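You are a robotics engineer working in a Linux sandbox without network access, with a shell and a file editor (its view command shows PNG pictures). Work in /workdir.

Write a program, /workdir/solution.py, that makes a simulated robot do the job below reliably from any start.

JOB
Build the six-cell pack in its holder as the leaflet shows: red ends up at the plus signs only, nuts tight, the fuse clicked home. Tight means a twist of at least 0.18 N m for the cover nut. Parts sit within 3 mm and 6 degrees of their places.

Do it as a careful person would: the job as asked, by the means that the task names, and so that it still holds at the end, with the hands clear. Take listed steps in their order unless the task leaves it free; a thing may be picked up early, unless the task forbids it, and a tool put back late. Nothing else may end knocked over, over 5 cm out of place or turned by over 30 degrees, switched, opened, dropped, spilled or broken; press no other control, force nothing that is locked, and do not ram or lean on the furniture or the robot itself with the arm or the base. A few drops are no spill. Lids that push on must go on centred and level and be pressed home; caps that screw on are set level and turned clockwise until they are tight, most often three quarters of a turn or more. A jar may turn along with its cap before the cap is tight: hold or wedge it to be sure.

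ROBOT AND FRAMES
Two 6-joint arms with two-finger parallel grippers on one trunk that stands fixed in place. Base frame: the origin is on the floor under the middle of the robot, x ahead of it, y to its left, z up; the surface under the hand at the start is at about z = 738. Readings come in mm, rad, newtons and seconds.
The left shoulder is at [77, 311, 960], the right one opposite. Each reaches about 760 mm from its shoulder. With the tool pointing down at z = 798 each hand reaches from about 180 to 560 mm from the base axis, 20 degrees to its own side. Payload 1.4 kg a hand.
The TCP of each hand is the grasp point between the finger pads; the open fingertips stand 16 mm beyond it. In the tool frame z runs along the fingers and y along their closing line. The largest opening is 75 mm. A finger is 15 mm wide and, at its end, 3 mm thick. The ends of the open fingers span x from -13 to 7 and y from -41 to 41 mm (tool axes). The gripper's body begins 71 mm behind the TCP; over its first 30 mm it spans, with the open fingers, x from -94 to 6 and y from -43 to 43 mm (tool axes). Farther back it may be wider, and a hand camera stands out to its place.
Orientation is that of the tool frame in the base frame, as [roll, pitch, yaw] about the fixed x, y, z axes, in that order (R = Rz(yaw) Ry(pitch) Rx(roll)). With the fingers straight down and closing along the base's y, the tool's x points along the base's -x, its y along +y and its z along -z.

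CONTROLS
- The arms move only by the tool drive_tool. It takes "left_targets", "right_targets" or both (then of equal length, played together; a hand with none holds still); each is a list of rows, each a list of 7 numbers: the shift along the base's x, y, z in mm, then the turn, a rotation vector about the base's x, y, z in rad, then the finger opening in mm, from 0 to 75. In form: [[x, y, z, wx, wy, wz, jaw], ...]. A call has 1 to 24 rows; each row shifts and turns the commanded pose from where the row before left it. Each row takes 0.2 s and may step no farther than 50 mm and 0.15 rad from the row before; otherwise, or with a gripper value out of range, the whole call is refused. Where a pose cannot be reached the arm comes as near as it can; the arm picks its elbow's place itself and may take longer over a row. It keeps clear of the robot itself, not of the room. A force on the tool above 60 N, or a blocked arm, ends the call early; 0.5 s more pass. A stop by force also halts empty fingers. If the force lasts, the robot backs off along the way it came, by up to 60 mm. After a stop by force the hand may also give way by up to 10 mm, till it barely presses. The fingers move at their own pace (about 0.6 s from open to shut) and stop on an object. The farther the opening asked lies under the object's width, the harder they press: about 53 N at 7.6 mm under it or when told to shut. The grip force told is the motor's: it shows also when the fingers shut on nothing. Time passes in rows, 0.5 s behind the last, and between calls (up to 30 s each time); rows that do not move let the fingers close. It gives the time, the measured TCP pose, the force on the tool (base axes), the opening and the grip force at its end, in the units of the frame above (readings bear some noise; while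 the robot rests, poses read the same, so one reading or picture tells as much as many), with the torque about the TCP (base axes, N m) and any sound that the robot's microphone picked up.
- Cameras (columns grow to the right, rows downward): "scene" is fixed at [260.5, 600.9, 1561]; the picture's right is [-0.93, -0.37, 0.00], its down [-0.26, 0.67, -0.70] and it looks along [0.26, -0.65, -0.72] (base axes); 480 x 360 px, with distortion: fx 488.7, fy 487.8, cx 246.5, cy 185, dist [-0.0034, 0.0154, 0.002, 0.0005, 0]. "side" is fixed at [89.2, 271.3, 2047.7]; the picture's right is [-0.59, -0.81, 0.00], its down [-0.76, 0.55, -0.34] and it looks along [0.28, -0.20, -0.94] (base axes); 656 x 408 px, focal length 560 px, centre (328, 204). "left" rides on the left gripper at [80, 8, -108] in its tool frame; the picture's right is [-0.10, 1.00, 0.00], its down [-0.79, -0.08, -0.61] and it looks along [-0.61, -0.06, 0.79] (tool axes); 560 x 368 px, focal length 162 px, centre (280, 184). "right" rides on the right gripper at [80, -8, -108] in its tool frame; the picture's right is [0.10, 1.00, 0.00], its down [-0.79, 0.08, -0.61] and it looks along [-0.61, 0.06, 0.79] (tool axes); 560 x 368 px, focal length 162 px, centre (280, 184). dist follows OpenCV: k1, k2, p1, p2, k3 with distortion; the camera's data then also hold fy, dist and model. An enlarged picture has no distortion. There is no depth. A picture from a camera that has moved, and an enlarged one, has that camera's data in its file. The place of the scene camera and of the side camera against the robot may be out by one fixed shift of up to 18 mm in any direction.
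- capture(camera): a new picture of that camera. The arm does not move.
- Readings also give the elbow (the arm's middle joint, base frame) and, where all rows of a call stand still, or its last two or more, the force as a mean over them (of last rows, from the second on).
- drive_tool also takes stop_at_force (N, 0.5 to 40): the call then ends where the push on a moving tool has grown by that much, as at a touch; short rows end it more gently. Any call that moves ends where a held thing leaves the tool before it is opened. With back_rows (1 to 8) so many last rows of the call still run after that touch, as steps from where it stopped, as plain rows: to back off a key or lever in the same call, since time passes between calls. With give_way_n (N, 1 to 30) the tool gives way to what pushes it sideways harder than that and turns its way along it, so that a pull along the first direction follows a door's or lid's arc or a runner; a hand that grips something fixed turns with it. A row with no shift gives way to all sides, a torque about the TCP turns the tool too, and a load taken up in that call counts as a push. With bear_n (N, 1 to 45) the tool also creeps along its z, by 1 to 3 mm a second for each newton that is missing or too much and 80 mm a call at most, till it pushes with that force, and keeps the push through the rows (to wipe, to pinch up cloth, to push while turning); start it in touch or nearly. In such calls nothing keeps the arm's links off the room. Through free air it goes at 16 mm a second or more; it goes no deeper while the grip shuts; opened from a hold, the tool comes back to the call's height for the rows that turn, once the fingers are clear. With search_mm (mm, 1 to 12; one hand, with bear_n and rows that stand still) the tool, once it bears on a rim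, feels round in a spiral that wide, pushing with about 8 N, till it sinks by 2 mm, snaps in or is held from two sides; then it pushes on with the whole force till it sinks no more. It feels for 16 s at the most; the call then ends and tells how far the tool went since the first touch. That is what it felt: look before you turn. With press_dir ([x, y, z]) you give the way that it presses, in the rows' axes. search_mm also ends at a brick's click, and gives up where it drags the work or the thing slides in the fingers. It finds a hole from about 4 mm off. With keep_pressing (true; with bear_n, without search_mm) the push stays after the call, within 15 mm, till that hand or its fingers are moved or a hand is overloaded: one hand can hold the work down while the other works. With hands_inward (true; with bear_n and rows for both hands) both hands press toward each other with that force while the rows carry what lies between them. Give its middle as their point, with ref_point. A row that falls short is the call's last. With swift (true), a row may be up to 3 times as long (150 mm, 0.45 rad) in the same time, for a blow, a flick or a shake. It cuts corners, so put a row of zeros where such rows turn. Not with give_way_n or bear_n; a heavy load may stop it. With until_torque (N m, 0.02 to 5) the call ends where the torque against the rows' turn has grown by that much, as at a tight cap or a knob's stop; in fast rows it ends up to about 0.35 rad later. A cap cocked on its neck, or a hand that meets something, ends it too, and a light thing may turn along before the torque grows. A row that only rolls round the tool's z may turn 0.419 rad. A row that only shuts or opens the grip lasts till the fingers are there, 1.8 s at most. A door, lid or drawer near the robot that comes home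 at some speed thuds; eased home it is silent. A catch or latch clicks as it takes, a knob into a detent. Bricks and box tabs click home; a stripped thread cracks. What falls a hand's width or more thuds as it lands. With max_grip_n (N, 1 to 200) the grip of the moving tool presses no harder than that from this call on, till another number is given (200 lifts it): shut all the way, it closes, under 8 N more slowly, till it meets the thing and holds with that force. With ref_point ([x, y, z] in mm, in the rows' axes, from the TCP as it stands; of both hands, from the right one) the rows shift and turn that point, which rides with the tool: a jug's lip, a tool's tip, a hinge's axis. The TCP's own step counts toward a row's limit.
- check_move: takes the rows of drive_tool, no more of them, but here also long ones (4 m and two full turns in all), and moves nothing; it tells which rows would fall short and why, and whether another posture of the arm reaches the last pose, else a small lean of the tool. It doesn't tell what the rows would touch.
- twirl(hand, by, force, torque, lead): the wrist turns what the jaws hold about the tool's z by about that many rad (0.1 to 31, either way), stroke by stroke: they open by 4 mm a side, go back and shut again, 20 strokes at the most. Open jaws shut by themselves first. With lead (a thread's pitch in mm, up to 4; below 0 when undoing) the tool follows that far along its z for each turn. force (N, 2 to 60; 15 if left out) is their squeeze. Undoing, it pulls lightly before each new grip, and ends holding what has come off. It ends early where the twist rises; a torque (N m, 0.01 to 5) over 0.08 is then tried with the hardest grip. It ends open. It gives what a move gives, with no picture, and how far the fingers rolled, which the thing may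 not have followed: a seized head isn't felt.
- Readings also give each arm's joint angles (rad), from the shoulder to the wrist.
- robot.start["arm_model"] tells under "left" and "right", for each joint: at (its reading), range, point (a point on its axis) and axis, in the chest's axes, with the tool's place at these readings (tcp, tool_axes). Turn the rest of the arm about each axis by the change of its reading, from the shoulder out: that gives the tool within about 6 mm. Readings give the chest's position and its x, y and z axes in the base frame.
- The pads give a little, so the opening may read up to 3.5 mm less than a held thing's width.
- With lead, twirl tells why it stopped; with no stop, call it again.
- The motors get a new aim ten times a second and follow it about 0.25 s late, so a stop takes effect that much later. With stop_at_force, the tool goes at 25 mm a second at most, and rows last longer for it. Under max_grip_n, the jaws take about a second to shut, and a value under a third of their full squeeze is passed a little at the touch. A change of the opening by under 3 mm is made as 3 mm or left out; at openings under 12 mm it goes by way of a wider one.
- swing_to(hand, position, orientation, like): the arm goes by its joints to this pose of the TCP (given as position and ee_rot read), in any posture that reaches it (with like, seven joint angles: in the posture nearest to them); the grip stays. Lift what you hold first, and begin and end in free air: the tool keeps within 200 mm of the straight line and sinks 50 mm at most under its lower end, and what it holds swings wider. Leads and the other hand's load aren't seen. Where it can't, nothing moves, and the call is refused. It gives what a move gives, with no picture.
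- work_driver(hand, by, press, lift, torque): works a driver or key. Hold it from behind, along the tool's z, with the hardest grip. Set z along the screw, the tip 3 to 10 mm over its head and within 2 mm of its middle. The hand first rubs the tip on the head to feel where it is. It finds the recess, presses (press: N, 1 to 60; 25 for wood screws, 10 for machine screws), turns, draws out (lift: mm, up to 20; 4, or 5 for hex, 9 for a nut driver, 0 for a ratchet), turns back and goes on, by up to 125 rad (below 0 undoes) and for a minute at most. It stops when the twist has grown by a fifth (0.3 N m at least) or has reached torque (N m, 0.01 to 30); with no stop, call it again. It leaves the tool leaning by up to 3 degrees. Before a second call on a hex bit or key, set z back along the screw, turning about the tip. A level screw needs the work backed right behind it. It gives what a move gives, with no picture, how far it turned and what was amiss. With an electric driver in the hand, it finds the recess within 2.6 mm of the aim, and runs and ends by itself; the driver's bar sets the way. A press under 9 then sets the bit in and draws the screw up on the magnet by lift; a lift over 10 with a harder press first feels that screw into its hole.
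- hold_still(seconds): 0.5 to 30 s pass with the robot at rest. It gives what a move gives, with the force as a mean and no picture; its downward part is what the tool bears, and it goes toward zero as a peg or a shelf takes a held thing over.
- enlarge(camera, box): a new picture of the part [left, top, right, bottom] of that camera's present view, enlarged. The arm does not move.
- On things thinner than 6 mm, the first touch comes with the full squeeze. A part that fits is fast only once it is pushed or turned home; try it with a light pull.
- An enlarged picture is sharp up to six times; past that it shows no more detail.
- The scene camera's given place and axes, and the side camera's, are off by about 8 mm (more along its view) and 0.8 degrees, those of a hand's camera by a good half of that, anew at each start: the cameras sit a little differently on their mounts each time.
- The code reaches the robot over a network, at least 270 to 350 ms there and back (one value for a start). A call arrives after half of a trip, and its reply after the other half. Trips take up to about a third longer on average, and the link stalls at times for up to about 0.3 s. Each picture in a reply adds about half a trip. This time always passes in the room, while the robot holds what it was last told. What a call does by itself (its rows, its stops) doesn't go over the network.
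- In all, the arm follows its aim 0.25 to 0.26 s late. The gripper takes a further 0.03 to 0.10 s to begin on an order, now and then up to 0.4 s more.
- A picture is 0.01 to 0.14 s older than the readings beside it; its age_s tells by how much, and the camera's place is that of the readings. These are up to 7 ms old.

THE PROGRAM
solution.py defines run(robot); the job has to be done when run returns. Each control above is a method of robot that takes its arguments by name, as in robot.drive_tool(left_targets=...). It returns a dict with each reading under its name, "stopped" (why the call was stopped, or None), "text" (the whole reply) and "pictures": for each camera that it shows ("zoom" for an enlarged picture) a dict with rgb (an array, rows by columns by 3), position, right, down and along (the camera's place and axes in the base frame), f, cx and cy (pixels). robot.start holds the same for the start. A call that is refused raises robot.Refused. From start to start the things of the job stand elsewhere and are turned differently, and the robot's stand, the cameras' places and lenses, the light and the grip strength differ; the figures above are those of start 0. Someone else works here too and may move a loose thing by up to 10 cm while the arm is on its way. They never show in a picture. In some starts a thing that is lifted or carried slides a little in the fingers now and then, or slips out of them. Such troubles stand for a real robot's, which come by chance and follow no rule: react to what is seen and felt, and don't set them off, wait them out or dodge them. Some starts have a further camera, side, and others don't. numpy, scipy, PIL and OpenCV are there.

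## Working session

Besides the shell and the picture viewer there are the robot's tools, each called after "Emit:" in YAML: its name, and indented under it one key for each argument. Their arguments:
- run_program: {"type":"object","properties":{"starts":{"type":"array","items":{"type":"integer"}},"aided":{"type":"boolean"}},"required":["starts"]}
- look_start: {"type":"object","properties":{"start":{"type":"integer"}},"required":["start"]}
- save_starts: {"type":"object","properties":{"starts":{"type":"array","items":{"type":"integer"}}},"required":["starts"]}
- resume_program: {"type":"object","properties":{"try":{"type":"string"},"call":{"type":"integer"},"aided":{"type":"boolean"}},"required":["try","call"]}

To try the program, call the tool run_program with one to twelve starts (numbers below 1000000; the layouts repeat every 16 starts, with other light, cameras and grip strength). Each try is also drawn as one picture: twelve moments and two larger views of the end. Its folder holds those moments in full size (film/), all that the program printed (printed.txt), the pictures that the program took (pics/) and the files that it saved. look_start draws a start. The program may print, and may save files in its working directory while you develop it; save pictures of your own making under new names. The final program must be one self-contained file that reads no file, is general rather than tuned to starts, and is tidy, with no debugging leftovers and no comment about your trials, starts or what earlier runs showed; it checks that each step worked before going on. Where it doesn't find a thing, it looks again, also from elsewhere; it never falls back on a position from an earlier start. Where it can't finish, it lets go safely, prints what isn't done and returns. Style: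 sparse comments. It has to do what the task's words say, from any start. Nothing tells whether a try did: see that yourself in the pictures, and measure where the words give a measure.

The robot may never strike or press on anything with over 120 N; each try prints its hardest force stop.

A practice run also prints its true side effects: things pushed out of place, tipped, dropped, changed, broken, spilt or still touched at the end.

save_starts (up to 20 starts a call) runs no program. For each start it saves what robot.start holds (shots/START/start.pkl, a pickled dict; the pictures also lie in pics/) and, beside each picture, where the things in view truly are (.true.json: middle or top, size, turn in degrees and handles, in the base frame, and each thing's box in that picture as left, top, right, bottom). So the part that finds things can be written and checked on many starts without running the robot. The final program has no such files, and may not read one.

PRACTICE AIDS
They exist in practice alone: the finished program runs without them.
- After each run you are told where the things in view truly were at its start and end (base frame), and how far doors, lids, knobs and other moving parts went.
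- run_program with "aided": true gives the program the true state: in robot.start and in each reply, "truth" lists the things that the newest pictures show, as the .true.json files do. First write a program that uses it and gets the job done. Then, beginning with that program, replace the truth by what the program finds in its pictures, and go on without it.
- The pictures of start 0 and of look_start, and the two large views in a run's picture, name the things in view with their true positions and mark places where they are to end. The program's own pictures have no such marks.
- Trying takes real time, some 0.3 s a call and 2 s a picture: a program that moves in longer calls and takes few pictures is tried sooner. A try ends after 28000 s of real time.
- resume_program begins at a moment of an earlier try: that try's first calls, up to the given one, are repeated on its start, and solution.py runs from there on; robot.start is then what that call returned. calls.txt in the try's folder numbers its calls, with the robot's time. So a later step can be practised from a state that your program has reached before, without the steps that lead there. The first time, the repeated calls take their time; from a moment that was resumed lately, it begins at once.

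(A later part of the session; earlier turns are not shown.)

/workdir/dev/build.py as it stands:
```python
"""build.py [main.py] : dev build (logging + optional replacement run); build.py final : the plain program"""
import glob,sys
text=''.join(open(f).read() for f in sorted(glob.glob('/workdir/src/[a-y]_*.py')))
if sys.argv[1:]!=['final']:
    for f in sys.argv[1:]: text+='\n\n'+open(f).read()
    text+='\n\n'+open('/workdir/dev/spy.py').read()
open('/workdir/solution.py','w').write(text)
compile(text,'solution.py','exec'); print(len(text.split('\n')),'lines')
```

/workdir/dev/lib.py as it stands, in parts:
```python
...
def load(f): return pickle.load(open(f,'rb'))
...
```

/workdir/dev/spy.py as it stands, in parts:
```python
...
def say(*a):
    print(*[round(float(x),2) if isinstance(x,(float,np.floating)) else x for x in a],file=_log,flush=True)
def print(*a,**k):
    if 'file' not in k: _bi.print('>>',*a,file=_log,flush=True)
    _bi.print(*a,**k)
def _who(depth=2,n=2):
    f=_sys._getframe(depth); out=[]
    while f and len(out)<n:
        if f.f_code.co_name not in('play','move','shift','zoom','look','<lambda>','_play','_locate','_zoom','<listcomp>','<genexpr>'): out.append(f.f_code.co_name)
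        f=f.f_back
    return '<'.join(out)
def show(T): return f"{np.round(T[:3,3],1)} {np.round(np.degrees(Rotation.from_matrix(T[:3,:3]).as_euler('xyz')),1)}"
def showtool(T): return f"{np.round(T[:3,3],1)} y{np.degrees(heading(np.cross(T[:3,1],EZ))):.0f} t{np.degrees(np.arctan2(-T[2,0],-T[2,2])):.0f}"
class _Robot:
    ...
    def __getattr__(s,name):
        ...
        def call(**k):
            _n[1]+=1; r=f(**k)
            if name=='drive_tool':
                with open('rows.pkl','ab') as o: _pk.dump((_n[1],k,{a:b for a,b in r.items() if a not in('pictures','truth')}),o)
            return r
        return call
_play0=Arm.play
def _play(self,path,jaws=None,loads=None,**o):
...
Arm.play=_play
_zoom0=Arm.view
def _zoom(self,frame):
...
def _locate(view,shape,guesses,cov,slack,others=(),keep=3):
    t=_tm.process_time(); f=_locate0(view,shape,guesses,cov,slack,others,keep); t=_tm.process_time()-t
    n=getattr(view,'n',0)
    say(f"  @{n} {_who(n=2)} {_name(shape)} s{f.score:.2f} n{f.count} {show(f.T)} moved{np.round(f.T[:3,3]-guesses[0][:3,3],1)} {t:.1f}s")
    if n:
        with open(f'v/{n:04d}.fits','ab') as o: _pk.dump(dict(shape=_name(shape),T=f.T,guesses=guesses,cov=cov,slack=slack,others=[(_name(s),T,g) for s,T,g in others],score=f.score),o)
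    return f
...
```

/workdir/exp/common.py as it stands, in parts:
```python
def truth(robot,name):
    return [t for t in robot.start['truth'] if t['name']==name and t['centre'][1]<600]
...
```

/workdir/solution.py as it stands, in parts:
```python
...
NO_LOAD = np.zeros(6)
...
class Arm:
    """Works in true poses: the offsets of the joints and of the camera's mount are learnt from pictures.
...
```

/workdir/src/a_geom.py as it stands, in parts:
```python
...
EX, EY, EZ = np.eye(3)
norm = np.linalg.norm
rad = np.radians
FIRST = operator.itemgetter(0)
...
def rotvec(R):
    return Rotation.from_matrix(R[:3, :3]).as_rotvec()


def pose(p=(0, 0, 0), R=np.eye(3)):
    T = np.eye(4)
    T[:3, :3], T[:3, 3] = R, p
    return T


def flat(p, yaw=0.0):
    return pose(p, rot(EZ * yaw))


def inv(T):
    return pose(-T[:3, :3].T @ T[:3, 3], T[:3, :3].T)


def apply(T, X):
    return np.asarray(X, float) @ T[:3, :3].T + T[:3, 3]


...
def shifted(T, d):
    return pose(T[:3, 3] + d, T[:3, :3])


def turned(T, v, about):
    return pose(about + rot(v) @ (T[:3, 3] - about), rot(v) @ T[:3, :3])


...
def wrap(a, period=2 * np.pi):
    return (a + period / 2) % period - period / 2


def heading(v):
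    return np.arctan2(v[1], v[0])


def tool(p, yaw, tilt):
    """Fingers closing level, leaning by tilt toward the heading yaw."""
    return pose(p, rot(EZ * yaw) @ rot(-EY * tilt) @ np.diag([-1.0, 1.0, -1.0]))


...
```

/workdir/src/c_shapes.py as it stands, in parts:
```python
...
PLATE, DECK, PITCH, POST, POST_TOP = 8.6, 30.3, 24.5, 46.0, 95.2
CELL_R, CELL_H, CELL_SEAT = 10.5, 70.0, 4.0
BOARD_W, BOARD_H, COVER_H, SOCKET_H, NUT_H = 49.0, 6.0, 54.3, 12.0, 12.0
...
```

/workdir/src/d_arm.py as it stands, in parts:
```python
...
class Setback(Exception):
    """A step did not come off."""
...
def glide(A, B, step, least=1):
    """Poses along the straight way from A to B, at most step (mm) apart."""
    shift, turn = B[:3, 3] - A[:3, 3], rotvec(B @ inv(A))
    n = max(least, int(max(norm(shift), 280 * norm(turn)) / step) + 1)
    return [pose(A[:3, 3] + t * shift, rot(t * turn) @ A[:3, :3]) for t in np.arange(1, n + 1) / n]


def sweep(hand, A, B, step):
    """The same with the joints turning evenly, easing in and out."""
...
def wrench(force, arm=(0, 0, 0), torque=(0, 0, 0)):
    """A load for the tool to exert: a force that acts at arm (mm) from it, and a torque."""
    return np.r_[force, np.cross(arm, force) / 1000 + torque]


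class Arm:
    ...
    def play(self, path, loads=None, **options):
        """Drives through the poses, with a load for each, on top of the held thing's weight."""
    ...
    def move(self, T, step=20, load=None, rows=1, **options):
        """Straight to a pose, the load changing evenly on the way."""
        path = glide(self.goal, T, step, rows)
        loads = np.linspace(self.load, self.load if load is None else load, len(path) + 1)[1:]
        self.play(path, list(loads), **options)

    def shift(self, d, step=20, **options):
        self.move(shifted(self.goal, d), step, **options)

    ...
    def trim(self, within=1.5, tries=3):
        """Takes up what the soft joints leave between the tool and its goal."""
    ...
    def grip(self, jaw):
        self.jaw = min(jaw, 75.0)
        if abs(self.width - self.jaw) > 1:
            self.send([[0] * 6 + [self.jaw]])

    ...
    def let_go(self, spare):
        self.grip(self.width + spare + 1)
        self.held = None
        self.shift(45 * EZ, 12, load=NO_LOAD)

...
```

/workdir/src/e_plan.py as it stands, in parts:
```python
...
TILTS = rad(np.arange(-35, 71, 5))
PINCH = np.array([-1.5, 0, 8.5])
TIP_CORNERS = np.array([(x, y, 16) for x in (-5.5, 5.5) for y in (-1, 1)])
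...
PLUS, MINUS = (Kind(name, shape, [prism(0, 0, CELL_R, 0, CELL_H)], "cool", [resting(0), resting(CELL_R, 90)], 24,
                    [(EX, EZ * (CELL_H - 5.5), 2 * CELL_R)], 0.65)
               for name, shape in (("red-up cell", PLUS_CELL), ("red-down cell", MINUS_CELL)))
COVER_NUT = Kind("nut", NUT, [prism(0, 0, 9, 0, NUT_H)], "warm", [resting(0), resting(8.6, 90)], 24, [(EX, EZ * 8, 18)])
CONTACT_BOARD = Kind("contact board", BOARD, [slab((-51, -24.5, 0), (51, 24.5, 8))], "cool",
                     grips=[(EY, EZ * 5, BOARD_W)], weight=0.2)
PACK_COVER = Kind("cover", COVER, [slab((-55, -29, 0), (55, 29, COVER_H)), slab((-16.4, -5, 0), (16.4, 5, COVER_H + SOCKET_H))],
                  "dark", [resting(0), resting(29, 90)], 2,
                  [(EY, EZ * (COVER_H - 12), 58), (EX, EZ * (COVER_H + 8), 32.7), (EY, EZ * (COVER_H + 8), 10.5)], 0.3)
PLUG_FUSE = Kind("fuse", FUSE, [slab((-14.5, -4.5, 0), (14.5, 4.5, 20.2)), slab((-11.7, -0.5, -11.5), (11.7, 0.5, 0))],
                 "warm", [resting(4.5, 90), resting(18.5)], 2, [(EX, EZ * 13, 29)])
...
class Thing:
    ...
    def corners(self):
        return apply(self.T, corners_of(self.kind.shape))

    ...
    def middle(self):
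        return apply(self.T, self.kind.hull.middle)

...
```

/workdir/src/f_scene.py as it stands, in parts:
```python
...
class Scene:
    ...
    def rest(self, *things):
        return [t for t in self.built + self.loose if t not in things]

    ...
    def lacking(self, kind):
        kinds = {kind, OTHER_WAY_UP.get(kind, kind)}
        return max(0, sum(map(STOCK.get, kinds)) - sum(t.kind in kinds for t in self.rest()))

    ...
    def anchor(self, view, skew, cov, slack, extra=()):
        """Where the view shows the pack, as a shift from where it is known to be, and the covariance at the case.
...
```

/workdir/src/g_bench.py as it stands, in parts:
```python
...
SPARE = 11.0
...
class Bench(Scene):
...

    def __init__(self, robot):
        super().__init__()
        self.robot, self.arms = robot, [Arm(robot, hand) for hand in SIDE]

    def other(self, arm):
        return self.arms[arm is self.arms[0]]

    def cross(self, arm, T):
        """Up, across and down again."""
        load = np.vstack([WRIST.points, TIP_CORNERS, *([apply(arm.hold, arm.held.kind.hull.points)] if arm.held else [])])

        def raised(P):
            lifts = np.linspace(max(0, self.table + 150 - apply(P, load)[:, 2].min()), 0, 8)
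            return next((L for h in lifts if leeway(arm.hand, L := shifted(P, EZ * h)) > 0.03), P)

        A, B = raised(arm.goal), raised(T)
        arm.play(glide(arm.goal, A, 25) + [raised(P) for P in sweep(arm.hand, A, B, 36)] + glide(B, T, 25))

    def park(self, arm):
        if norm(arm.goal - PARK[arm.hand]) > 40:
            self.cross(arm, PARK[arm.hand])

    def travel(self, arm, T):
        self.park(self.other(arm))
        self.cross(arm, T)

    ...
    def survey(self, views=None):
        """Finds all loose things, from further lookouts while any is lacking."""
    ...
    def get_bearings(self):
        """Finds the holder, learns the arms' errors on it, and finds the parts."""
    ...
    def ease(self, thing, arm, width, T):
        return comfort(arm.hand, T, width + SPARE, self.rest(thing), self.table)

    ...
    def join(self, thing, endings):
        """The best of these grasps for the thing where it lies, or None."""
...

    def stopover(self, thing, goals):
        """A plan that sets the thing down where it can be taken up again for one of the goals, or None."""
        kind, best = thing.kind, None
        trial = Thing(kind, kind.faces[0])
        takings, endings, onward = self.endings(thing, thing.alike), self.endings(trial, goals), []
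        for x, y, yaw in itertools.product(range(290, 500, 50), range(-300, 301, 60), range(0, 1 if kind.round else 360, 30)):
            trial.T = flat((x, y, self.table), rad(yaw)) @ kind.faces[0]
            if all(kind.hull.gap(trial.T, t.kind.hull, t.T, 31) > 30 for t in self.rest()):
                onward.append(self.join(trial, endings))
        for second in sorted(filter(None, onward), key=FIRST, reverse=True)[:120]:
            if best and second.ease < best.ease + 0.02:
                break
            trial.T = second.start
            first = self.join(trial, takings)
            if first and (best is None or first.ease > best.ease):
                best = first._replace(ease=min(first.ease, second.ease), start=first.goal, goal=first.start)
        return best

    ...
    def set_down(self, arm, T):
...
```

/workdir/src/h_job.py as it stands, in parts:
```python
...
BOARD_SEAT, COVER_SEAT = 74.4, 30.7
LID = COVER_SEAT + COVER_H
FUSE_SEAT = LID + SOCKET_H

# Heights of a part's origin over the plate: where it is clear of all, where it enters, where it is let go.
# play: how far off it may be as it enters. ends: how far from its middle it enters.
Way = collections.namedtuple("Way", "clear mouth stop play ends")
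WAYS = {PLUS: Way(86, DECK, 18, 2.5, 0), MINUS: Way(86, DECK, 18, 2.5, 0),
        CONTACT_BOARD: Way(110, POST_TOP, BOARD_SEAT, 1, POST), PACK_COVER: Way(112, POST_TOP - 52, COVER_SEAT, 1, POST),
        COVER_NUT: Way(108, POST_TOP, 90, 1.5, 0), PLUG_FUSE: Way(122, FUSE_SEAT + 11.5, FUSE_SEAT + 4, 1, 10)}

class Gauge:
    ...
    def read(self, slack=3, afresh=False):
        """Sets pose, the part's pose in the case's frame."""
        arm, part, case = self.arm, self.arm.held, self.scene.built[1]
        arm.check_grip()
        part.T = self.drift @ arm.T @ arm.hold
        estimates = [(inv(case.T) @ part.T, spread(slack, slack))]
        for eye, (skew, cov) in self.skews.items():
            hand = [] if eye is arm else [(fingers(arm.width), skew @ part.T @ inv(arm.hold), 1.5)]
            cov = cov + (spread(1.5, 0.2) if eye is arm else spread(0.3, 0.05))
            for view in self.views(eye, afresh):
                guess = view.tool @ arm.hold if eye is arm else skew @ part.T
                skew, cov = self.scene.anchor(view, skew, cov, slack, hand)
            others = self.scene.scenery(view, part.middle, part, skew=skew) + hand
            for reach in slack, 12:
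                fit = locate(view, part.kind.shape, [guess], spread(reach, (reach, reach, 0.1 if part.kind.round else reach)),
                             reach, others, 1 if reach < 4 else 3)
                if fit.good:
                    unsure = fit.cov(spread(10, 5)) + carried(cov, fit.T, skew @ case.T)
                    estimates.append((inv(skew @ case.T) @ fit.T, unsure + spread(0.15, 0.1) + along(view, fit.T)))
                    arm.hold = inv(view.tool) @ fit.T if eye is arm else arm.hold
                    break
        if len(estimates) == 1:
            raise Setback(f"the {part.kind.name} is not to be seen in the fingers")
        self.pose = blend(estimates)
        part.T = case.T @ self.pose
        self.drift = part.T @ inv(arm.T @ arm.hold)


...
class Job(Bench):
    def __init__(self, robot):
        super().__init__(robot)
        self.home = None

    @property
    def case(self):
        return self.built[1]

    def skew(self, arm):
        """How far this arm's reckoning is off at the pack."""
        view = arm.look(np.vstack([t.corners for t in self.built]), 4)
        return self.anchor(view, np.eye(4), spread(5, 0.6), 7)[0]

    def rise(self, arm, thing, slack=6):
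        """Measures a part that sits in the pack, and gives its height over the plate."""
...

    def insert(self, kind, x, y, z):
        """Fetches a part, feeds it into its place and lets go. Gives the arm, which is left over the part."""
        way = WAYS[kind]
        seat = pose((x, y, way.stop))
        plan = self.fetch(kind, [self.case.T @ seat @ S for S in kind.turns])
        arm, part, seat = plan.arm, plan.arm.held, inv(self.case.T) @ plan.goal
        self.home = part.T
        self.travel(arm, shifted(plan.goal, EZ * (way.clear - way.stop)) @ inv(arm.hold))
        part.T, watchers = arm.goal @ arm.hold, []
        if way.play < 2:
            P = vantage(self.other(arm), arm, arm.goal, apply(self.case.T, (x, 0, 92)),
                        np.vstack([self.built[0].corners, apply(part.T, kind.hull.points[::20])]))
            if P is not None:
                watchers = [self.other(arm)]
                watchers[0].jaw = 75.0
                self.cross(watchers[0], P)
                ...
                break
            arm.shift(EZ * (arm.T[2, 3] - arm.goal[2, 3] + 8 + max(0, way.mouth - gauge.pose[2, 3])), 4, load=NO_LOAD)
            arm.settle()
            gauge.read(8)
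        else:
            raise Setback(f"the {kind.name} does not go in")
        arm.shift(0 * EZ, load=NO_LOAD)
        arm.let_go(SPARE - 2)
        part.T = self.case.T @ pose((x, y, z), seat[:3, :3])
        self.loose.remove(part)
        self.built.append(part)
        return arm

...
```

```bash
cd /workdir; python - <<'E'
import re
s=open('src/h_job.py').read()
s=s.replace("""                skew, cov = self.scene.anchor(view, skew, cov, slack, hand)
""","""                skew, cov = self.skews[eye] = self.scene.anchor(view, skew, cov, slack, hand)
""")
s=s.replace("""    def __init__(self, robot):
        super().__init__(robot)
        self.home = None

    @property
    def case""","""    @property
    def case""").replace("        self.home = part.T\n","")
s=s.replace("""FUSE_SEAT = LID + SOCKET_H
""","""FUSE_SEAT = LID + SOCKET_H
TIGHT = 0.25

LEAFLET = [(kind, (i * PITCH, j * PITCH / 2, CELL_SEAT))
           for kind, i, j in ((PLUS, 0, 1), (PLUS, -1, -1), (PLUS, 1, -1), (MINUS, -1, 1), (MINUS, 1, 1), (MINUS, 0, -1))]
LEAFLET += [(CONTACT_BOARD, (0, 0, BOARD_SEAT)), (PACK_COVER, (0, 0, COVER_SEAT)),
            (COVER_NUT, (POST, 0, LID)), (COVER_NUT, (-POST, 0, LID)), (PLUG_FUSE, (0, 0, FUSE_SEAT))]
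""")
s=s.replace("def insert(self, kind, x, y, z):","def insert(self, kind, x, y):").replace("        part.T = self.case.T @ pose((x, y, z), seat[:3, :3])\n","        part.T = self.case.T @ seat\n")
s+='''
    def hover(self, part):
        """Brings shut fingers over a part in the pack. Gives the arm and the pose at which they touch its top."""
        def touching(yaw, tilt):
            P = tool((*part.middle[:2], part.corners[:, 2].max()), yaw, tilt)
            return P @ pose((-5.5, 0, -16))

        square = wrap(heading(self.case.T[:3, 1]), np.pi)
        _, arm, yaw, tilt = max(((min(0.8, self.ease(part, arm, 0, touching(square + yaw, tilt))) - tilt - 0.2 * abs(yaw), arm, square + yaw, tilt)
                                 for arm in self.arms for yaw in rad(np.arange(-60, 61, 15)) for tilt in TILTS[TILTS > 0.1]), key=FIRST)
        self.travel(arm, shifted(touching(yaw, tilt), 35 * EZ))
        return arm, functools.partial(touching, yaw, tilt)

    def press(self, part, forces):
        """Presses a part down, harder and harder until it clicks. Gives the arm and whether it did."""
        arm, touching = self.hover(part)
        arm.grip(0)
        self.rise(arm, part)
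        arm.move(shifted(self.skew(arm) @ touching(), 8 * EZ), 8)
        arm.trim(1.2)
        arm.shift(-8 * EZ, 3)
        try:
            for force in forces:
                arm.shift(0 * EZ, load=wrench(-force * EZ, arm.goal[:3, :3] @ (5.5, 0, 16)), rows=6)
                if clicked := "click" in arm.reply["text"]:
                    break
        finally:
            arm.shift(0 * EZ, load=NO_LOAD, rows=8)
        arm.shift(35 * EZ, 8)
        arm.grip(50)
        return arm, clicked

    def stroke(self, nut):
        """The arm, and the poses of the longest clockwise stroke that it can make round a nut."""
        axis, best = apply(self.case.T, (*apply(inv(self.case.T), nut.middle)[:2], LID + 3)), (0, None, None)
        for arm, tilt in itertools.product(self.arms, rad((20, 25, 30, 35, 40, 45))):
            P = tool(axis, 0, tilt) @ pose(-PINCH)
            P = shifted(P, EZ * (axis[2] - apply(P, TIP_CORNERS)[:, 2].min()))
            ring = [turned(P, EZ * yaw, axis) for yaw in rad(np.arange(150, -151, -6))]
            for easy, poses in itertools.groupby(ring, lambda T: self.ease(nut, arm, 18, T) > 0.3):
                poses = list(poses)
                cut = max(0, len(poses) - 24)
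                if easy and (worth := min(len(poses), 26) - 20 * tilt + 20) > best[0]:
                    best = worth, arm, poses[cut // 2:][:24]
        if best[1] is None:
            raise Setback("no hand can turn the nut")
        return best[1:]

    def tighten(self, nut):
        """Runs a nut down, stroke by stroke, until it sits on the lid and resists."""
        arm, stroke = self.stroke(nut)
        stroke, lead = [inv(self.case.T) @ T for T in stroke], 0.8 * (len(stroke) - 1) / 60
        arm.jaw = 18 + SPARE
        self.travel(arm, shifted(self.case.T @ stroke[0], 25 * EZ))
        firm = 0
        for lap in range(14):
            gap = self.rise(arm, nut) - LID
            if firm > 1 and gap < 1:
                return arm.shift(45 * EZ, 10)
            path = [self.skew(arm) @ self.case.T @ T for T in stroke[:1]]
            path = [path[0] @ inv(stroke[0]) @ T for T in stroke]
            arm.move(path[0], 5)
            arm.trim(1.2)
            for _ in range(int(np.clip(gap / lead, 1, 5))):
                arm.grip(0)
                try:
                    arm.play(path[1:], [wrench(-1.5 * (gap > 4.5) * EZ)] * len(path), until_torque=TIGHT)
                except Stopped:
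                    firm += 1
                arm.grip(18 + SPARE)
                done = min(range(len(path)), key=lambda i: norm(rotvec(inv(path[i]) @ arm.T)))
                arm.play(path[done::-1], [NO_LOAD] * len(path))
        raise Setback("the nut does not come tight")

    def finish(self, arm, part, height):
        """Sees a part home."""
        if part.kind is COVER_NUT:
            return self.tighten(part)
        clicked = part.kind is not PLUG_FUSE
        for _ in range(2):
            if self.rise(arm, part, 16) < height + 1.5 and clicked:
                return
            arm, click = self.press(part, (3, 10, 20) if part.kind is not PLUG_FUSE else range(3, 48, 4))
            clicked |= click
        raise Setback(f"the {part.kind.name} does not go home")

    def recover(self, n, kind, place):
        """Empties the hands and looks at everything anew. The part in hand may have dropped into its place."""
        self.withdraw()
        del self.built[n:]
        self.survey()
        if self.lacking(kind):
            part = Thing(kind, self.case.T @ pose(place))
            with contextlib.suppress(Setback):
                self.rise(self.hover(part)[0], part, 16)
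                self.built.append(part)

    def step(self, n, kind, place):
        for attempt in range(6):
            try:
                if attempt:
                    self.recover(n, kind, place)
                arm = self.insert(kind, *place[:2]) if len(self.built) <= n else self.hover(self.built[n])[0]
                return self.finish(arm, self.built[n], place[2])
            except (Setback, self.robot.Refused) as trouble:
                print(f"{kind.name}: {trouble}")
        raise Setback(f"the {kind.name} could not be fitted")


def run(robot):
    job, done = Job(robot), 0
    try:
        job.get_bearings()
        for kind, place in LEAFLET:
            job.step(done + 2, kind, place)
            done += 1
    except (Setback, robot.Refused) as trouble:
        print(f"Stopping: {trouble}.")
    with contextlib.suppress(Setback, robot.Refused):
        job.withdraw()
    print("Not done: " + ", ".join(kind.name for kind, _ in LEAFLET[done:]) if LEAFLET[done:] else "The pack is built.")
'''
open('src/h_job.py','w').write(s)
s=open('src/g_bench.py').read()
s=s.replace('''        kind, best = thing.kind, None
        trial = Thing(kind, kind.faces[0])
        takings, endings, onward = self.endings(thing, thing.alike), self.endings(trial, goals), []
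        for x, y, yaw in itertools.product(range(290, 500, 50), range(-300, 301, 60), range(0, 1 if kind.round else 360, 30)):
            trial.T = flat((x, y, self.table), rad(yaw)) @ kind.faces[0]
            if all(kind.hull.gap(trial.T, t.kind.hull, t.T, 31) > 30 for t in self.rest()):
                onward.append(self.join(trial, endings))
''','''        kind, best = thing.kind, None
        trial = Thing(kind, kind.faces[0])
        takings, endings = self.endings(thing, thing.alike), self.endings(trial, goals)
        onward = [self.join(Thing(kind, T), endings) for T in self.free_places(kind, 360 if kind.round else 30)]
''')
s=s.replace('''    def stopover(self''','''    def free_places(self, kind, step):
        for x, y, yaw in itertools.product(range(290, 500, 50), range(-300, 301, 60), range(0, 360, step)):
            T = flat((x, y, self.table), rad(yaw)) @ kind.faces[0]
            if all(kind.hull.gap(T, t.kind.hull, t.T, 31) > 30 for t in self.rest()):
                yield T

    def stopover(self''')
s+='''
    def withdraw(self):
        """Puts down what the hands hold and parks them."""
        for arm in sorted(self.arms, key=lambda a: a.jaw, reverse=True):
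            if arm.held and arm.width > 5:
                thing, grasp = arm.held, inv(arm.hold)
                self.set_down(arm, max(self.free_places(thing.kind, 30), key=lambda T: self.ease(thing, arm, arm.width, T @ grasp)))
            elif arm.jaw == 0:
                arm.let_go(SPARE)
            self.park(arm)
'''
s=s.replace("        arm.play(glide(arm.goal, A, 25) + [raised(P) for P in sweep(arm.hand, A, B, 36)] + glide(B, T, 25))",
"        path = glide(arm.goal, A, 25) + [raised(P) for P in sweep(arm.hand, A, B, 36)] + glide(B, T, 25)\n        arm.play(path, [NO_LOAD] * len(path))")
open('src/g_bench.py','w').write(s)

s=open('dev/spy.py').read()
a=s.index("_play0=Arm.play"); b=s.index("_zoom0=Arm.view")
s=s[:a]+'''def _notes(r): return [l for l in r['text'].split('\\n') if l and not l.startswith(('time:','left_','right_','chest','left joints allow','right joints allow'))]
def _state(self): return f"F{np.round(self.read('contact_force')).astype(int)} M{np.round(self.read('torque'),2)} w{self.width}/{self.read('grip_force'):.0f}"
_play0=Arm.play
def _play(self,path,loads=None,**o):
    try: _play0(self,path,loads,**o)
    finally:
        if abs(self.load).max()>0: o=dict(o,load=round(float(self.load[2]),1))
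        say(f"#{_n[1]} {self.hand[0]} {_who()} n{len(path)} {showtool(path[-1])} miss{np.round(self.T[:3,3]-path[-1][:3,3],1)}",_state(self),o or '')
Arm.play=_play
_grip0=Arm.grip
def _grip(self,jaw,*a,**k):
    n=_n[1]; _grip0(self,jaw,*a,**k)
    if n<_n[1]: say(f"#{_n[1]} {self.hand[0]} {_who()} grip {jaw:.0f}",_state(self))
Arm.grip=_grip
def _wrap(cls,name,after=None,before=None):
    f=getattr(cls,name)
    def _locate(*a,**k):
        if before: before(*a,**k)
        t=_tm.process_time(); r=f(*a,**k); t=_tm.process_time()-t
        if after: after(r,t,*a)
        return r
    setattr(cls,name,_locate)
def _plan(p): return p and f"{p.arm.hand} ease {p.ease:.2f} w{p.width} from {showtool(p.start@p.grasp)} to {showtool(p.goal@p.grasp)}"
_wrap(Gauge,'read',lambda r,t,g,*a: say('   GAUGE',show(inv(pose(g.seat[:3,3]*(1,1,0)))@g.pose@inv(pose(R=g.seat[:3,:3]))),'hold',show(g.arm.hold)))
_wrap(Job,'rise',lambda r,t,j,arm,thing,*a: say('   RISE',thing.kind.name,r))
_wrap(Bench,'pick',before=lambda j,thing,plan: say('PICK',thing.kind.name,_plan(plan)))
_wrap(Bench,'stopover',lambda r,t,*a: say('STOPOVER',_plan(r),f'{t:.1f}s'))
_wrap(Bench,'survey',lambda r,t,j,*a: say('SURVEY',f'{t:.1f}s table {j.table:.1f}',*[f'\\n      {x.kind.name} {show(x.T)}' for x in j.built[:2]+j.loose]))
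_KINDS={k.name:k for k in list(globals().values()) if isinstance(k,Kind)}
def _keep(j,n,*a):
    say(f'STEP {n-2} call {_n[1]} t={j.arms[0].reply["time"]:.0f}/{j.arms[1].reply["time"]:.0f} cpu {_tm.process_time():.0f}')
    _pk.dump(dict(call=_n[1],table=j.table,built=[(t.kind.name,t.T) for t in j.built],loose=[(t.kind.name,t.T) for t in j.loose],
        arms=[{k:v for k,v in a.__dict__.items() if k not in('robot','reply','held')} for a in j.arms]),open(f'state{n-2}.pkl','wb'))
_wrap(Job,'step',before=_keep)
def restore(robot,path):
    d=_pk.load(open(path,'rb')); robot.start=dict(robot.start,pictures={a['hand']:a['lens'] for a in d['arms']})
    j=Job(robot); j.table=d['table']; j.built,j.loose=([Thing(_KINDS[k],T) for k,T in d[key]] for key in('built','loose'))
    for a,x in zip(j.arms,d['arms']): a.__dict__.update(x)
    _n[1]=d['call']; return j
'''+s[b:]
s=s.replace("""            if name=='drive_tool':
""","""            if name not in('enlarge','capture') and _notes(r): say('   NOTE',_n[1],*_notes(r))
            if r.get('truth'):
                with open('truth.pkl','ab') as o: _pk.dump((_n[1],r['truth']),o)
            if name=='drive_tool':
""")
s=s.replace("""    say(f"  @{n} {_who(n=2)}""","""    if _who(n=1) in('trials','proof'): return f
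    say(f"  @{n} {_who(n=2)}""")
s=s.replace("'_play','_locate','_zoom'","'_play','_locate','_zoom','_grip'")
open('dev/spy.py','w').write(s)
E
python dev/build.py; df -h /workdir | tail -1; du -sh runs
```

```text
1665 lines
/dev/vda        252G  2.3G   79G   3% /
808M	runs
```

Emit:
run_program:
  starts: [0,7]
  aided: true

```text
start 0: the program ran to its end; ended at 396 s after 251 calls; force stops 0; side effects: none; picture: runs/027_start0/film.png
truly, at the start (base frame, mm): round cell middle [355.0, 91.0, 773.0], turned 73.0 degrees; round cell middle [462.0, 180.0, 779.0], turned 180.0 degrees; round cell middle [426.0, 180.0, 779.0], turned 180.0 degrees; round cell middle [534.0, 179.0, 779.0], turned 180.0 degrees; round cell middle [637.0, 9.0, 773.0], turned -22.0 degrees; round cell middle [570.0, 179.0, 779.0], turned 180.0 degrees; contact board middle [298.0, -80.0, 742.0], turned 0.0 degrees; pack cover middle [569.0, -236.0, 772.0], turned 86.0 degrees; cover nut middle [429.0, -84.0, 744.0], turned 43.0 degrees; cover nut middle [461.0, -161.0, 744.0], turned 156.0 degrees; plug-in fuse middle [398.0, -25.0, 743.0], turned -121.0 degrees; cell case middle [530.0, -80.0, 795.0], turned -97.0 degrees; fuse block middle [466.0, 58.0, 747.0], turned -97.0 degrees; cell block middle [480.0, 179.0, 751.0], turned 0.0 degrees
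truly, at the end (base frame, mm): round cell middle [542.0, -77.0, 786.0], turned 33.0 degrees; round cell middle [545.0, -52.0, 786.0], turned 143.0 degrees; round cell middle [521.0, -49.0, 786.0], turned 141.0 degrees; round cell middle [539.0, -101.0, 786.0], turned 173.0 degrees; round cell middle [515.0, -98.0, 786.0], turned -13.0 degrees; round cell middle [518.0, -74.0, 786.0], turned 144.0 degrees; contact board middle [298.0, -80.0, 742.0], turned 0.0 degrees; pack cover middle [569.0, -236.0, 772.0], turned 86.0 degrees; cover nut middle [429.0, -84.0, 744.0], turned 43.0 degrees; cover nut middle [461.0, -161.0, 744.0], turned 156.0 degrees; plug-in fuse middle [398.0, -25.0, 743.0], turned -121.0 degrees; cell block middle [477.0, 180.0, 751.0], turned 0.0 degrees; cell case middle [529.0, -80.0, 795.0], turned -97.0 degrees; fuse block middle [466.0, 58.0, 747.0], turned -97.0 degrees
red-down cell: the red-down cell is not in its place
 File "solution.py", line 1103, in overlook
    self.cross(arm, lookout[arm.hand])
    ~~~~~~~~~~^^^^^^^^^^^^^^^^^^^^^^^^
  File "solution.py", line 1090, in cross
    path = glide(arm.goal, A, 25) + [raised(P) for P in sweep(arm.hand, A, B, 36)] + glide(B, T, 25)
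                                                        ~~~~~^^^^^^^^^^^^^^^^^^^^
  File "solution.py", line 553, in sweep
    path = [forward(hand, qa + (qb - qa) * (1 - np.cos(t)) / 2) for t in np.linspace(0, np.pi, n + 1)]
                                ~~~^~~~
TypeError: unsupported operand type(s) for -: 'NoneType' and 'float'

start 7: the program ran to its end; ended at 445 s after 292 calls; force stops 0; side effects: none; picture: runs/027_start7/film.png
truly, at the start (base frame, mm): round cell middle [509.0, 186.0, 769.0], turned -63.0 degrees; round cell middle [489.0, 94.0, 775.0], turned 180.0 degrees; round cell middle [427.0, 164.0, 769.0], turned -46.0 degrees; round cell middle [561.0, 93.0, 775.0], turned 180.0 degrees; round cell middle [610.0, 171.0, 769.0], turned 109.0 degrees; round cell middle [597.0, 93.0, 775.0], turned 180.0 degrees; contact board middle [334.0, -79.0, 738.0], turned -65.0 degrees; pack cover middle [388.0, -240.0, 767.0], turned 118.0 degrees; cover nut middle [513.0, -254.0, 740.0], turned 25.0 degrees; cover nut middle [503.0, -392.0, 740.0], turned -83.0 degrees; plug-in fuse middle [297.0, 16.0, 738.0], turned 74.0 degrees; fuse block middle [426.0, 4.0, 743.0], turned -90.0 degrees; cell case middle [505.0, -126.0, 791.0], turned -90.0 degrees; video antenna middle [460.0, 698.0, 777.0], turned -90.0 degrees; cell block middle [507.0, 93.0, 747.0], turned 0.0 degrees; thumb nut middle [343.0, 797.0, 740.0], turned -90.0 degrees
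truly, at the end (base frame, mm): round cell middle [492.0, -98.0, 782.0], turned -42.0 degrees; round cell middle [517.0, -97.0, 782.0], turned 166.0 degrees; round cell middle [517.0, -122.0, 782.0], turned -77.0 degrees; round cell middle [517.0, -146.0, 782.0], turned 180.0 degrees; round cell middle [492.0, -146.0, 782.0], turned 106.0 degrees; round cell middle [492.0, -122.0, 782.0], turned 150.0 degrees; contact board middle [334.0, -79.0, 738.0], turned -65.0 degrees; pack cover middle [388.0, -240.0, 767.0], turned 118.0 degrees; cover nut middle [513.0, -254.0, 740.0], turned 25.0 degrees; cover nut middle [503.0, -392.0, 740.0], turned -83.0 degrees; plug-in fuse middle [297.0, 16.0, 738.0], turned 74.0 degrees; cell case middle [504.0, -126.0, 791.0], turned -90.0 degrees; cell block middle [502.0, 94.0, 747.0], turned 0.0 degrees; leaflet middle [766.0, -198.0, 867.0], turned -84.0 degrees
red-up cell: the left arm was stopped (stopped in row 5 (left hand): the held thing left the tool; the commanded pose is now the measured one)
red-down cell: the red-down cell is not in its place
 File "solution.py", line 1103, in overlook
    self.cross(arm, lookout[arm.hand])
    ~~~~~~~~~~^^^^^^^^^^^^^^^^^^^^^^^^
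  File "solution.py", line 1090, in cross
    path = glide(arm.goal, A, 25) + [raised(P) for P in sweep(arm.hand, A, B, 36)] + glide(B, T, 25)
                                                        ~~~~~^^^^^^^^^^^^^^^^^^^^
  File "solution.py", line 553, in sweep
    path = [forward(hand, qa + (qb - qa) * (1 - np.cos(t)) / 2) for t in np.linspace(0, np.pi, n + 1)]
                                ~~~^~~~
TypeError: unsupported operand type(s) for -: 'NoneType' and 'float'
```

```bash
cd /workdir; cut -c1-200 runs/027_start0/log.txt | sed -n '1,8p;34,112p'
```

```text
#1 r cross<overlook n7 [ 300. -230. 1060.] y10 t20 miss[ 0.1  0.5 -1.9] F[-1  0 -1] M[ 0.01  0.01 -0.02] w75.0/0 
#2 l cross<overlook n14 [ 300.  230. 1060.] y-10 t20 miss[ 0.4  1.7 -1.4] F[ 0  0 -1] M[-0.02  0.   -0.01] w75.0/0 
#15 l calibrate<get_bearings grip 30 F[1 0 0] M[0.02 0.02 0.01] w30.2/0
  @16 calibrate<get_bearings shape4 s0.92 n261 [ 294.5  241.3 1061.1] [178.7  18.8 169.5] moved[-4.7  3.5  4.6] 0.1s
#17 r cross<park n12 [ 250. -400.  950.] y-10 t-0 miss[ 1.2 -0.8 -0.2] F[1 1 1] M[-0.01  0.   -0.02] w75.0/0 
#18 l cross<travel n15 [416.4  22.9 917.5] y-38 t20 miss[0.4 2.  1.6] F[-1  1  0] M[ 0.01 -0.01  0.01] w74.8/0 
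  @19 calibrate<get_bearings shape27 s0.94 n1241 [531.7 -73.6 746.7] [ -0.1  -0.3 -96.4] moved[-3.1 -4.4 -0.7] 0.2s
  @19 calibrate<get_bearings shape27 s0.94 n1241 [531.7 -73.6 746.7] [ -0.1  -0.3 -96.4] moved[ 0.  0. -0.] 0.2s
  @41 calibrate<get_bearings shape27 s0.90 n963 [527.5 -69.6 748.4] [ -0.3  -0.1 -96.5] moved[-2.   0.8 -1.5] 0.2s
  @41 calibrate<get_bearings shape27 s0.90 n963 [527.5 -69.6 748.4] [ -0.3  -0.1 -96.5] moved[ 0.  0. -0.] 0.2s
#42 r cross<travel n11 [502.  -84.3 900.4] y61 t40 miss[1.2 0.3 2.5] F[5 2 1] M[-0.1   0.05  0.05] w74.8/0 
  @43 calibrate<get_bearings shape27 s0.86 n993 [528.7 -70.2 750.2] [ -0.    0.1 -96.7] moved[-0.2  0.9 -0.2] 0.2s
  @43 calibrate<get_bearings shape27 s0.86 n996 [528.7 -70.2 750.2] [ -0.    0.1 -96.7] moved[-0. -0.  0.] 0.1s
SURVEY 5.5s table 741.8 
      holder [529.2 -70.8 750.4] [  0.    0.  -96.5] 
      case [529.2 -70.8 750.4] [  0.    0.  -96.5] 
      cell block [480.  185.  740.1] [ 0.  -0.5 -0.1] 
      red-up cell [426.4 185.7 745.2] [ 0.  -0.5 -0.1] 
      red-down cell [462.4 185.3 745.6] [ 0.  -0.5 -0.1] 
      red-down cell [534.1 184.5 746.2] [ 0.  -0.5 -0.1] 
      red-down cell [570.  184.5 746.5] [ 0.1 -0.5 -0.1] 
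      contact board [296.  -74.2 740.4] [ 0.8 -0.5  0.3] 
      red-up cell [353.5  97.6 740.5] [ 0.1 -0.7 -0. ] 
      red-up cell [637.   14.3 741.7] [ 0.1 -0.1 -0. ] 
      cover [ 569.9 -232.1  742.2] [ 0.1 -0.3 86.4] 
      fuse block [464.2  64.7 739.7] [-0.1 -0.3 83.4] 
      fuse [402.3 -23.5 741.9] [  92.3   -0.5 -121.8] 
      nut [427.3 -77.8 740.5] [0. 0. 0.] 
      nut [ 460.3 -154.5  740.6] [0.1 0.  0. ]
STEP 0 call 43 t=57/83 cpu 15
PICK red-up cell right ease 2.08 w21.0 from [349.9  92.7 811.6] y60 t30 to [536.2 -74.4 839.5] y24 t30
#44 r cross<travel n14 [349.9  92.7 869.6] y60 t30 miss[-0.2  0.1  1.3] F[3 4 1] M[-0.08  0.09  0.03] w32.2/0 
  @45 sight<pick PLUS_CELL s0.88 n236 [352.6  98.9 742.7] [ -0.4  -0.2 150. ] moved[-1.   1.3  2.1] 0.1s
#46 r pick<fetch n3 [349.8  93.5 841.7] y60 t30 miss[-0.1  0.8  2.1] F[2 3 1] M[-0.1   0.02  0.07] w32.2/0 
#47 r trim<pick n1 [349.8  93.5 841.7] y60 t30 miss[ 1.  -0.6  0.5] F[-2 -4  1] M[ 0.04 -0.06  0.03] w32.2/0 
  @48 sight<pick PLUS_CELL s0.82 n220 [353.1  98.7 742.7] [ -0.3  -0.3 150. ] moved[ 0.5 -0.2  0. ] 0.1s
#49 r pick<fetch n4 [350.4  93.3 813.8] y60 t30 miss[-0.3 -0.3  2. ] F[1 0 2] M[-0.06  0.03  0.02] w32.2/0 
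#50 r trim<pick n1 [350.4  93.3 813.8] y60 t30 miss[ 0.2 -0.  -0.9] F[0 0 1] M[-0.04  0.02  0.03] w32.2/0 
#51 r pick<fetch grip 0 F[0 0 1] M[ 0.    0.   -0.05] w19.6/53
#52 r pick<fetch n5 [350.4  93.3 853.8] y60 t30 miss[-0.3 -1.4 -7.4] F[-1 -2 -1] M[ 0.02 -0.03  0.01] w19.6/53 
  @53 sight_held<pick PLUS_CELL s0.89 n204 [352.1  96.5 776.2] [  0.6   0.3 150.2] moved[-0.4 -2.9 -0.3] 0.1s
#54 r cross<travel n20 [538.1 -73.7 906.9] y23 t31 miss[ 0.1  0.1 -5.1] F[4 2 0] M[0.   0.06 0.01] w19.6/53 
  @55 anchor<read HOLDER s0.87 n339 [530.3 -72.1 750.7] [ -0.2   0.1 -96.6] moved[ 1.1 -1.3  0.2] 0.1s
  @55 anchor<read CASE s0.90 n735 [529.9 -72.  750.8] [ -0.3  -0.1 -96.7] moved[-0.3  0.1  0.2] 0.1s
  @55 read<__init__ PLUS_CELL s0.73 n166 [542.9 -69.5 831.1] [  0.1  -0.3 113.8] moved[ 0.3  0.2 -0.2] 0.1s
   GAUGE [-3.9 -0.1 80.4] [0.1 0.3 0.4] hold [32.6 -0.8 62.8] [-149.2   -0.6   89.5]
#56 r feed<insert n6 [538.  -77.2 881.8] y24 t30 miss[0.2 0.7 2.8] F[ 2 -1  1] M[-0.02  0.03  0.  ] w19.6/53 
  @57 anchor<read HOLDER s0.82 n316 [529.9 -72.1 750.6] [ -0.2  -0.  -96.6] moved[-0.3  0.  -0.2] 0.0s
  @57 anchor<read CASE s0.90 n733 [529.6 -72.  750.6] [ -0.3  -0.1 -96.7] moved[-0.1 -0.   0. ] 0.1s
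  @57 read<feed PLUS_CELL s0.80 n167 [543.7 -72.8 814.1] [ -0.3  -0.3 113.5] moved[ 0.   0.1 -0. ] 0.0s
   GAUGE [-0.8  1.5 63.5] [0.4 0.5 0.1] hold [32.6 -0.7 62.9] [-149.3   -0.6   89.5]
#58 r feed<insert n5 [536.9 -77.3 861.9] y23 t30 miss[2.6 0.8 4.6] F[0 0 0] M[-0.01  0.02  0.01] w19.6/53 
  @59 anchor<read HOLDER s0.79 n291 [529.6 -71.5 750.3] [ -0.3  -0.1 -96.5] moved[-0.3  0.5 -0.3] 0.0s
  @59 anchor<read CASE s0.90 n714 [529.3 -71.4 750.4] [ -0.4  -0.1 -96.6] moved[-0.   0.1  0. ] 0.0s
  @59 read<feed PLUS_CELL s0.82 n187 [544.3 -73.2 796.2] [  0.2  -0.1 113.4] moved[-0.3 -0.1  0. ] 0.0s
   GAUGE [ 0.1  2.6 45.8] [0.2 0.2 0. ] hold [32.8 -0.7 62.7] [-149.1   -0.5   89.6]
#60 r feed<insert n3 [534.5 -76.7 852.1] y23 t29 miss[ 2.7 -0.2  2.7] F[0 0 0] M[-0.02  0.04 -0.03] w19.6/53 
  @61 anchor<read HOLDER s0.78 n316 [529.4 -70.5 750.3] [ -0.4  -0.1 -96.5] moved[-0.2  1.  -0. ] 0.0s
  @61 anchor<read CASE s0.89 n703 [529.  -70.5 750.4] [ -0.5  -0.2 -96.5] moved[-0.1 -0.1  0. ] 0.0s
  @61 read<feed PLUS_CELL s0.82 n178 [541.4 -73.5 784.8] [  0.6  -0.2 113.5] moved[-0.2 -0.   0.1] 0.0s
   GAUGE [ 1.6  0.1 34.4] [-0.1  0.   0.1] hold [32.9 -0.6 62.5] [-149.1   -0.4   89.6]
#62 r feed<insert n1 [534.4 -75.  849.1] y23 t29 miss[ 3.3 -0.8  4.7] F[ 0 -1  0] M[-0.02  0.02  0.04] w19.6/53 
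  @63 anchor<read HOLDER s0.79 n317 [529.  -70.1 750.2] [ -0.4  -0.2 -96.5] moved[-0.4  0.5 -0.2] 0.1s
  @63 anchor<read CASE s0.90 n708 [528.6 -70.  750.2] [ -0.5  -0.2 -96.5] moved[-0. -0.  0.] 0.1s
  @63 read<feed PLUS_CELL s0.81 n174 [542.4 -72.3 783.6] [  0.2  -0.2 113.5] moved[0. 0. 0.] 0.0s
   GAUGE [ 0.9  1.4 33.5] [0.2 0.2 0.1] hold [32.9 -0.6 62.5] [-149.2   -0.4   89.6]
#64 r feed<insert n1 [533.4 -73.8 846.7] y23 t29 miss[ 2.8 -1.6  3.3] F[-5 -2  0] M[ 0.02 -0.05  0.03] w19.6/53 
  @65 anchor<read HOLDER s0.77 n320 [528.9 -69.8 749.9] [ -0.5  -0.2 -96.4] moved[ 0.   0.2 -0.4] 0.0s
  @65 anchor<read CASE s0.88 n697 [528.5 -69.8 749.9] [ -0.5  -0.2 -96.5] moved[-0.  0.  0.] 0.1s
  @65 read<feed PLUS_CELL s0.81 n158 [540.2 -72.6 779.2] [  1.    0.2 113.6] moved[ 0.  -0.1 -0.1] 0.0s
   GAUGE [ 1.5 -0.6 29.5] [-0.2 -0.5  0.1] hold [32.9 -0.7 62.6] [-149.    -0.4   89.6]
#66 r feed<insert n1 [533.8 -72.9 846.2] y23 t29 miss[ 3.1 -0.9  4.3] F[ 6  2 -1] M[0.06 0.09 0.01] w19.6/53 
  @67 anchor<read HOLDER s0.78 n319 [528.9 -69.5 750.3] [ -0.5  -0.2 -96.4] moved[-0.   0.3  0.4] 0.0s
  @67 anchor<read CASE s0.89 n704 [528.4 -69.5 750.4] [ -0.5  -0.2 -96.5] moved[-0.1 -0.   0.1] 0.1s
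  @67 read<feed PLUS_CELL s0.77 n149 [541.7 -70.3 780. ] [  0.4  -0.1 113.6] moved[0.  0.1 0.1] 0.0s
   GAUGE [-0.5  0.6 29.8] [0.1 0.1 0.1] hold [32.9 -0.6 62.6] [-149.2   -0.4   89.6]
#68 r feed<insert n1 [533.3 -73.2 845.7] y23 t29 miss[ 2.7 -1.   2. ] F[-3 -2  0] M[0.   0.02 0.02] w19.6/53 {'load': -0.4}
  @69 anchor<read HOLDER s0.77 n319 [529.  -69.6 750.3] [ -0.5  -0.2 -96.4] moved[ 0.2 -0.  -0. ] 0.0s
  @69 anchor<read CASE s0.89 n698 [528.1 -69.5 750.4] [ -0.5  -0.2 -96.5] moved[-0.5 -0.   0. ] 0.1s
  @69 read<feed PLUS_CELL s0.75 n144 [541.  -71.  777.8] [  0.5  -0.  113.6] moved[ 0. -0. -0.] 0.0s
   GAUGE [ 0.2  0.3 27.6] [ 0.  -0.1  0. ] hold [32.8 -0.6 62.6] [-149.1   -0.4   89.6]
#70 r feed<insert n3 [533.  -73.1 836.1] y23 t29 miss[ 3.8 -1.2  4.9] F[1 0 0] M[-0.04 -0.04  0.03] w19.6/53 {'load': -0.4}
  @71 anchor<read HOLDER s0.79 n332 [528.7 -69.9 750.3] [ -0.5  -0.2 -96.4] moved[-0.3 -0.3 -0. ] 0.0s
  @71 anchor<read CASE s0.90 n707 [527.7 -70.2 750.3] [ -0.5  -0.2 -96.5] moved[-0.1 -0.3  0. ] 0.0s
  @71 read<feed PLUS_CELL s0.74 n136 [541.4 -71.  771.1] [  0.3  -0.1 113.5] moved[0.  0.1 0. ] 0.0s
   GAUGE [-0.5  1.2 20.9] [0.2 0.1 0. ] hold [32.8 -0.5 62.6] [-149.3   -0.4   89.6]
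#72 r feed<insert n1 [532.1 -73.5 833.2] y23 t29 miss[ 4.6 -1.   5.3] F[ 1 -1  1] M[0.01 0.04 0.03] w19.6/53 {'load': -0.4}
```

```bash
cd /workdir; grep -E "RISE|rise|STEP|NOTE|>>|calls" runs/027_start0/log.txt | grep -v anchor | cut -c1-220; echo; grep -E "RISE|rise|STEP|NOTE|>>|calls" runs/027_start7/log.txt | grep -v anchor| cut -c1-220
```

```text
STEP 0 call 43 t=57/83 cpu 15
  @78 rise<finish PLUS_CELL s0.86 n179 [540.6 -71.1 754.2] [  0.3  -0.  113.6] moved[ -0.1   0.2 -14.3] 0.1s
   RISE red-up cell 3.69
STEP 1 call 78 t=57/133 cpu 19
  @109 rise<finish PLUS_CELL s0.83 n180 [519.  -44.9 754.8] [ 0.9  0.1 98.3] moved[  0.1   0.1 -14.3] 0.1s
   RISE red-up cell 3.73
STEP 2 call 109 t=57/176 cpu 21
  @138 rise<finish PLUS_CELL s0.85 n180 [514.8 -93.8 755.7] [ 0.6  0.1 69. ] moved[  0.1  -0.  -14.2] 0.1s
   RISE red-up cell 3.77
STEP 3 call 138 t=223/184 cpu 23
  @163 rise<finish MINUS_CELL s0.68 n77 [542.8 -49.2 754.3] [ 0.5  0.4 38.6] moved[  0.    0.1 -13.6] 0.1s
   RISE red-down cell 4.41
STEP 4 call 163 t=260/184 cpu 26
  @193 rise<finish MINUS_CELL s0.82 n28 [537.5 -96.6 755.2] [  0.5  -0.1 128.6] moved[ -0.1   0.  -13.6] 0.1s
   RISE red-down cell 4.38
STEP 5 call 193 t=270/312 cpu 29
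  @219 rise<finish MINUS_CELL s0.00 n0 [515.9 -70.7 769. ] [ 0.1  0.3 38.7] moved[0. 0. 0.] 0.0s
>> red-down cell: the red-down cell is not in its place
calls 251 real 321.69 cpu 36.08

STEP 0 call 43 t=56/82 cpu 15
  @71 rise<finish PLUS_CELL s0.91 n191 [ 513.6 -130.   751.5] [  0.6   0.  103.1] moved[  0.2  -0.1 -14.1] 0.1s
   RISE red-up cell 3.87
STEP 1 call 71 t=56/126 cpu 18
   NOTE 80 stopped in row 5 (left hand): the held thing left the tool; the commanded pose is now the measured one
>> red-up cell: the left arm was stopped (stopped in row 5 (left hand): the held thing left the tool; the commanded pose is now the measured one)
  @131 rise<finish PLUS_CELL s0.83 n179 [ 487.5 -105.3  752.1] [  0.7  -0.2 103.9] moved[  0.1  -0.1 -14.1] 0.1s
   RISE red-up cell 3.89
STEP 2 call 131 t=218/176 cpu 23
  @161 rise<finish PLUS_CELL s0.81 n174 [ 487.7 -154.5  751.6] [ 0.9  0.  73.9] moved[  0.   -0.  -14.3] 0.1s
   RISE red-up cell 3.69
STEP 3 call 161 t=260/176 cpu 26
  @194 rise<finish MINUS_CELL s0.54 n72 [ 513.7 -106.9  751. ] [-0.2  1.  43.6] moved[  0.2   0.3 -14.1] 0.1s
   RISE red-down cell 3.91
STEP 4 call 194 t=303/176 cpu 29
  @227 rise<finish MINUS_CELL s0.89 n95 [ 511.4 -154.6  751. ] [  0.5  -0.1 133.1] moved[ -0.1   0.1 -13.7] 0.1s
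   RISE red-down cell 4.32
STEP 5 call 227 t=314/357 cpu 33
  @260 rise<finish MINUS_CELL s0.00 n0 [ 487.4 -131.3  765. ] [-0.   0.6 43.3] moved[0. 0. 0.] 0.0s
>> red-down cell: the red-down cell is not in its place
calls 292 real 365.25 cpu 40.54
```

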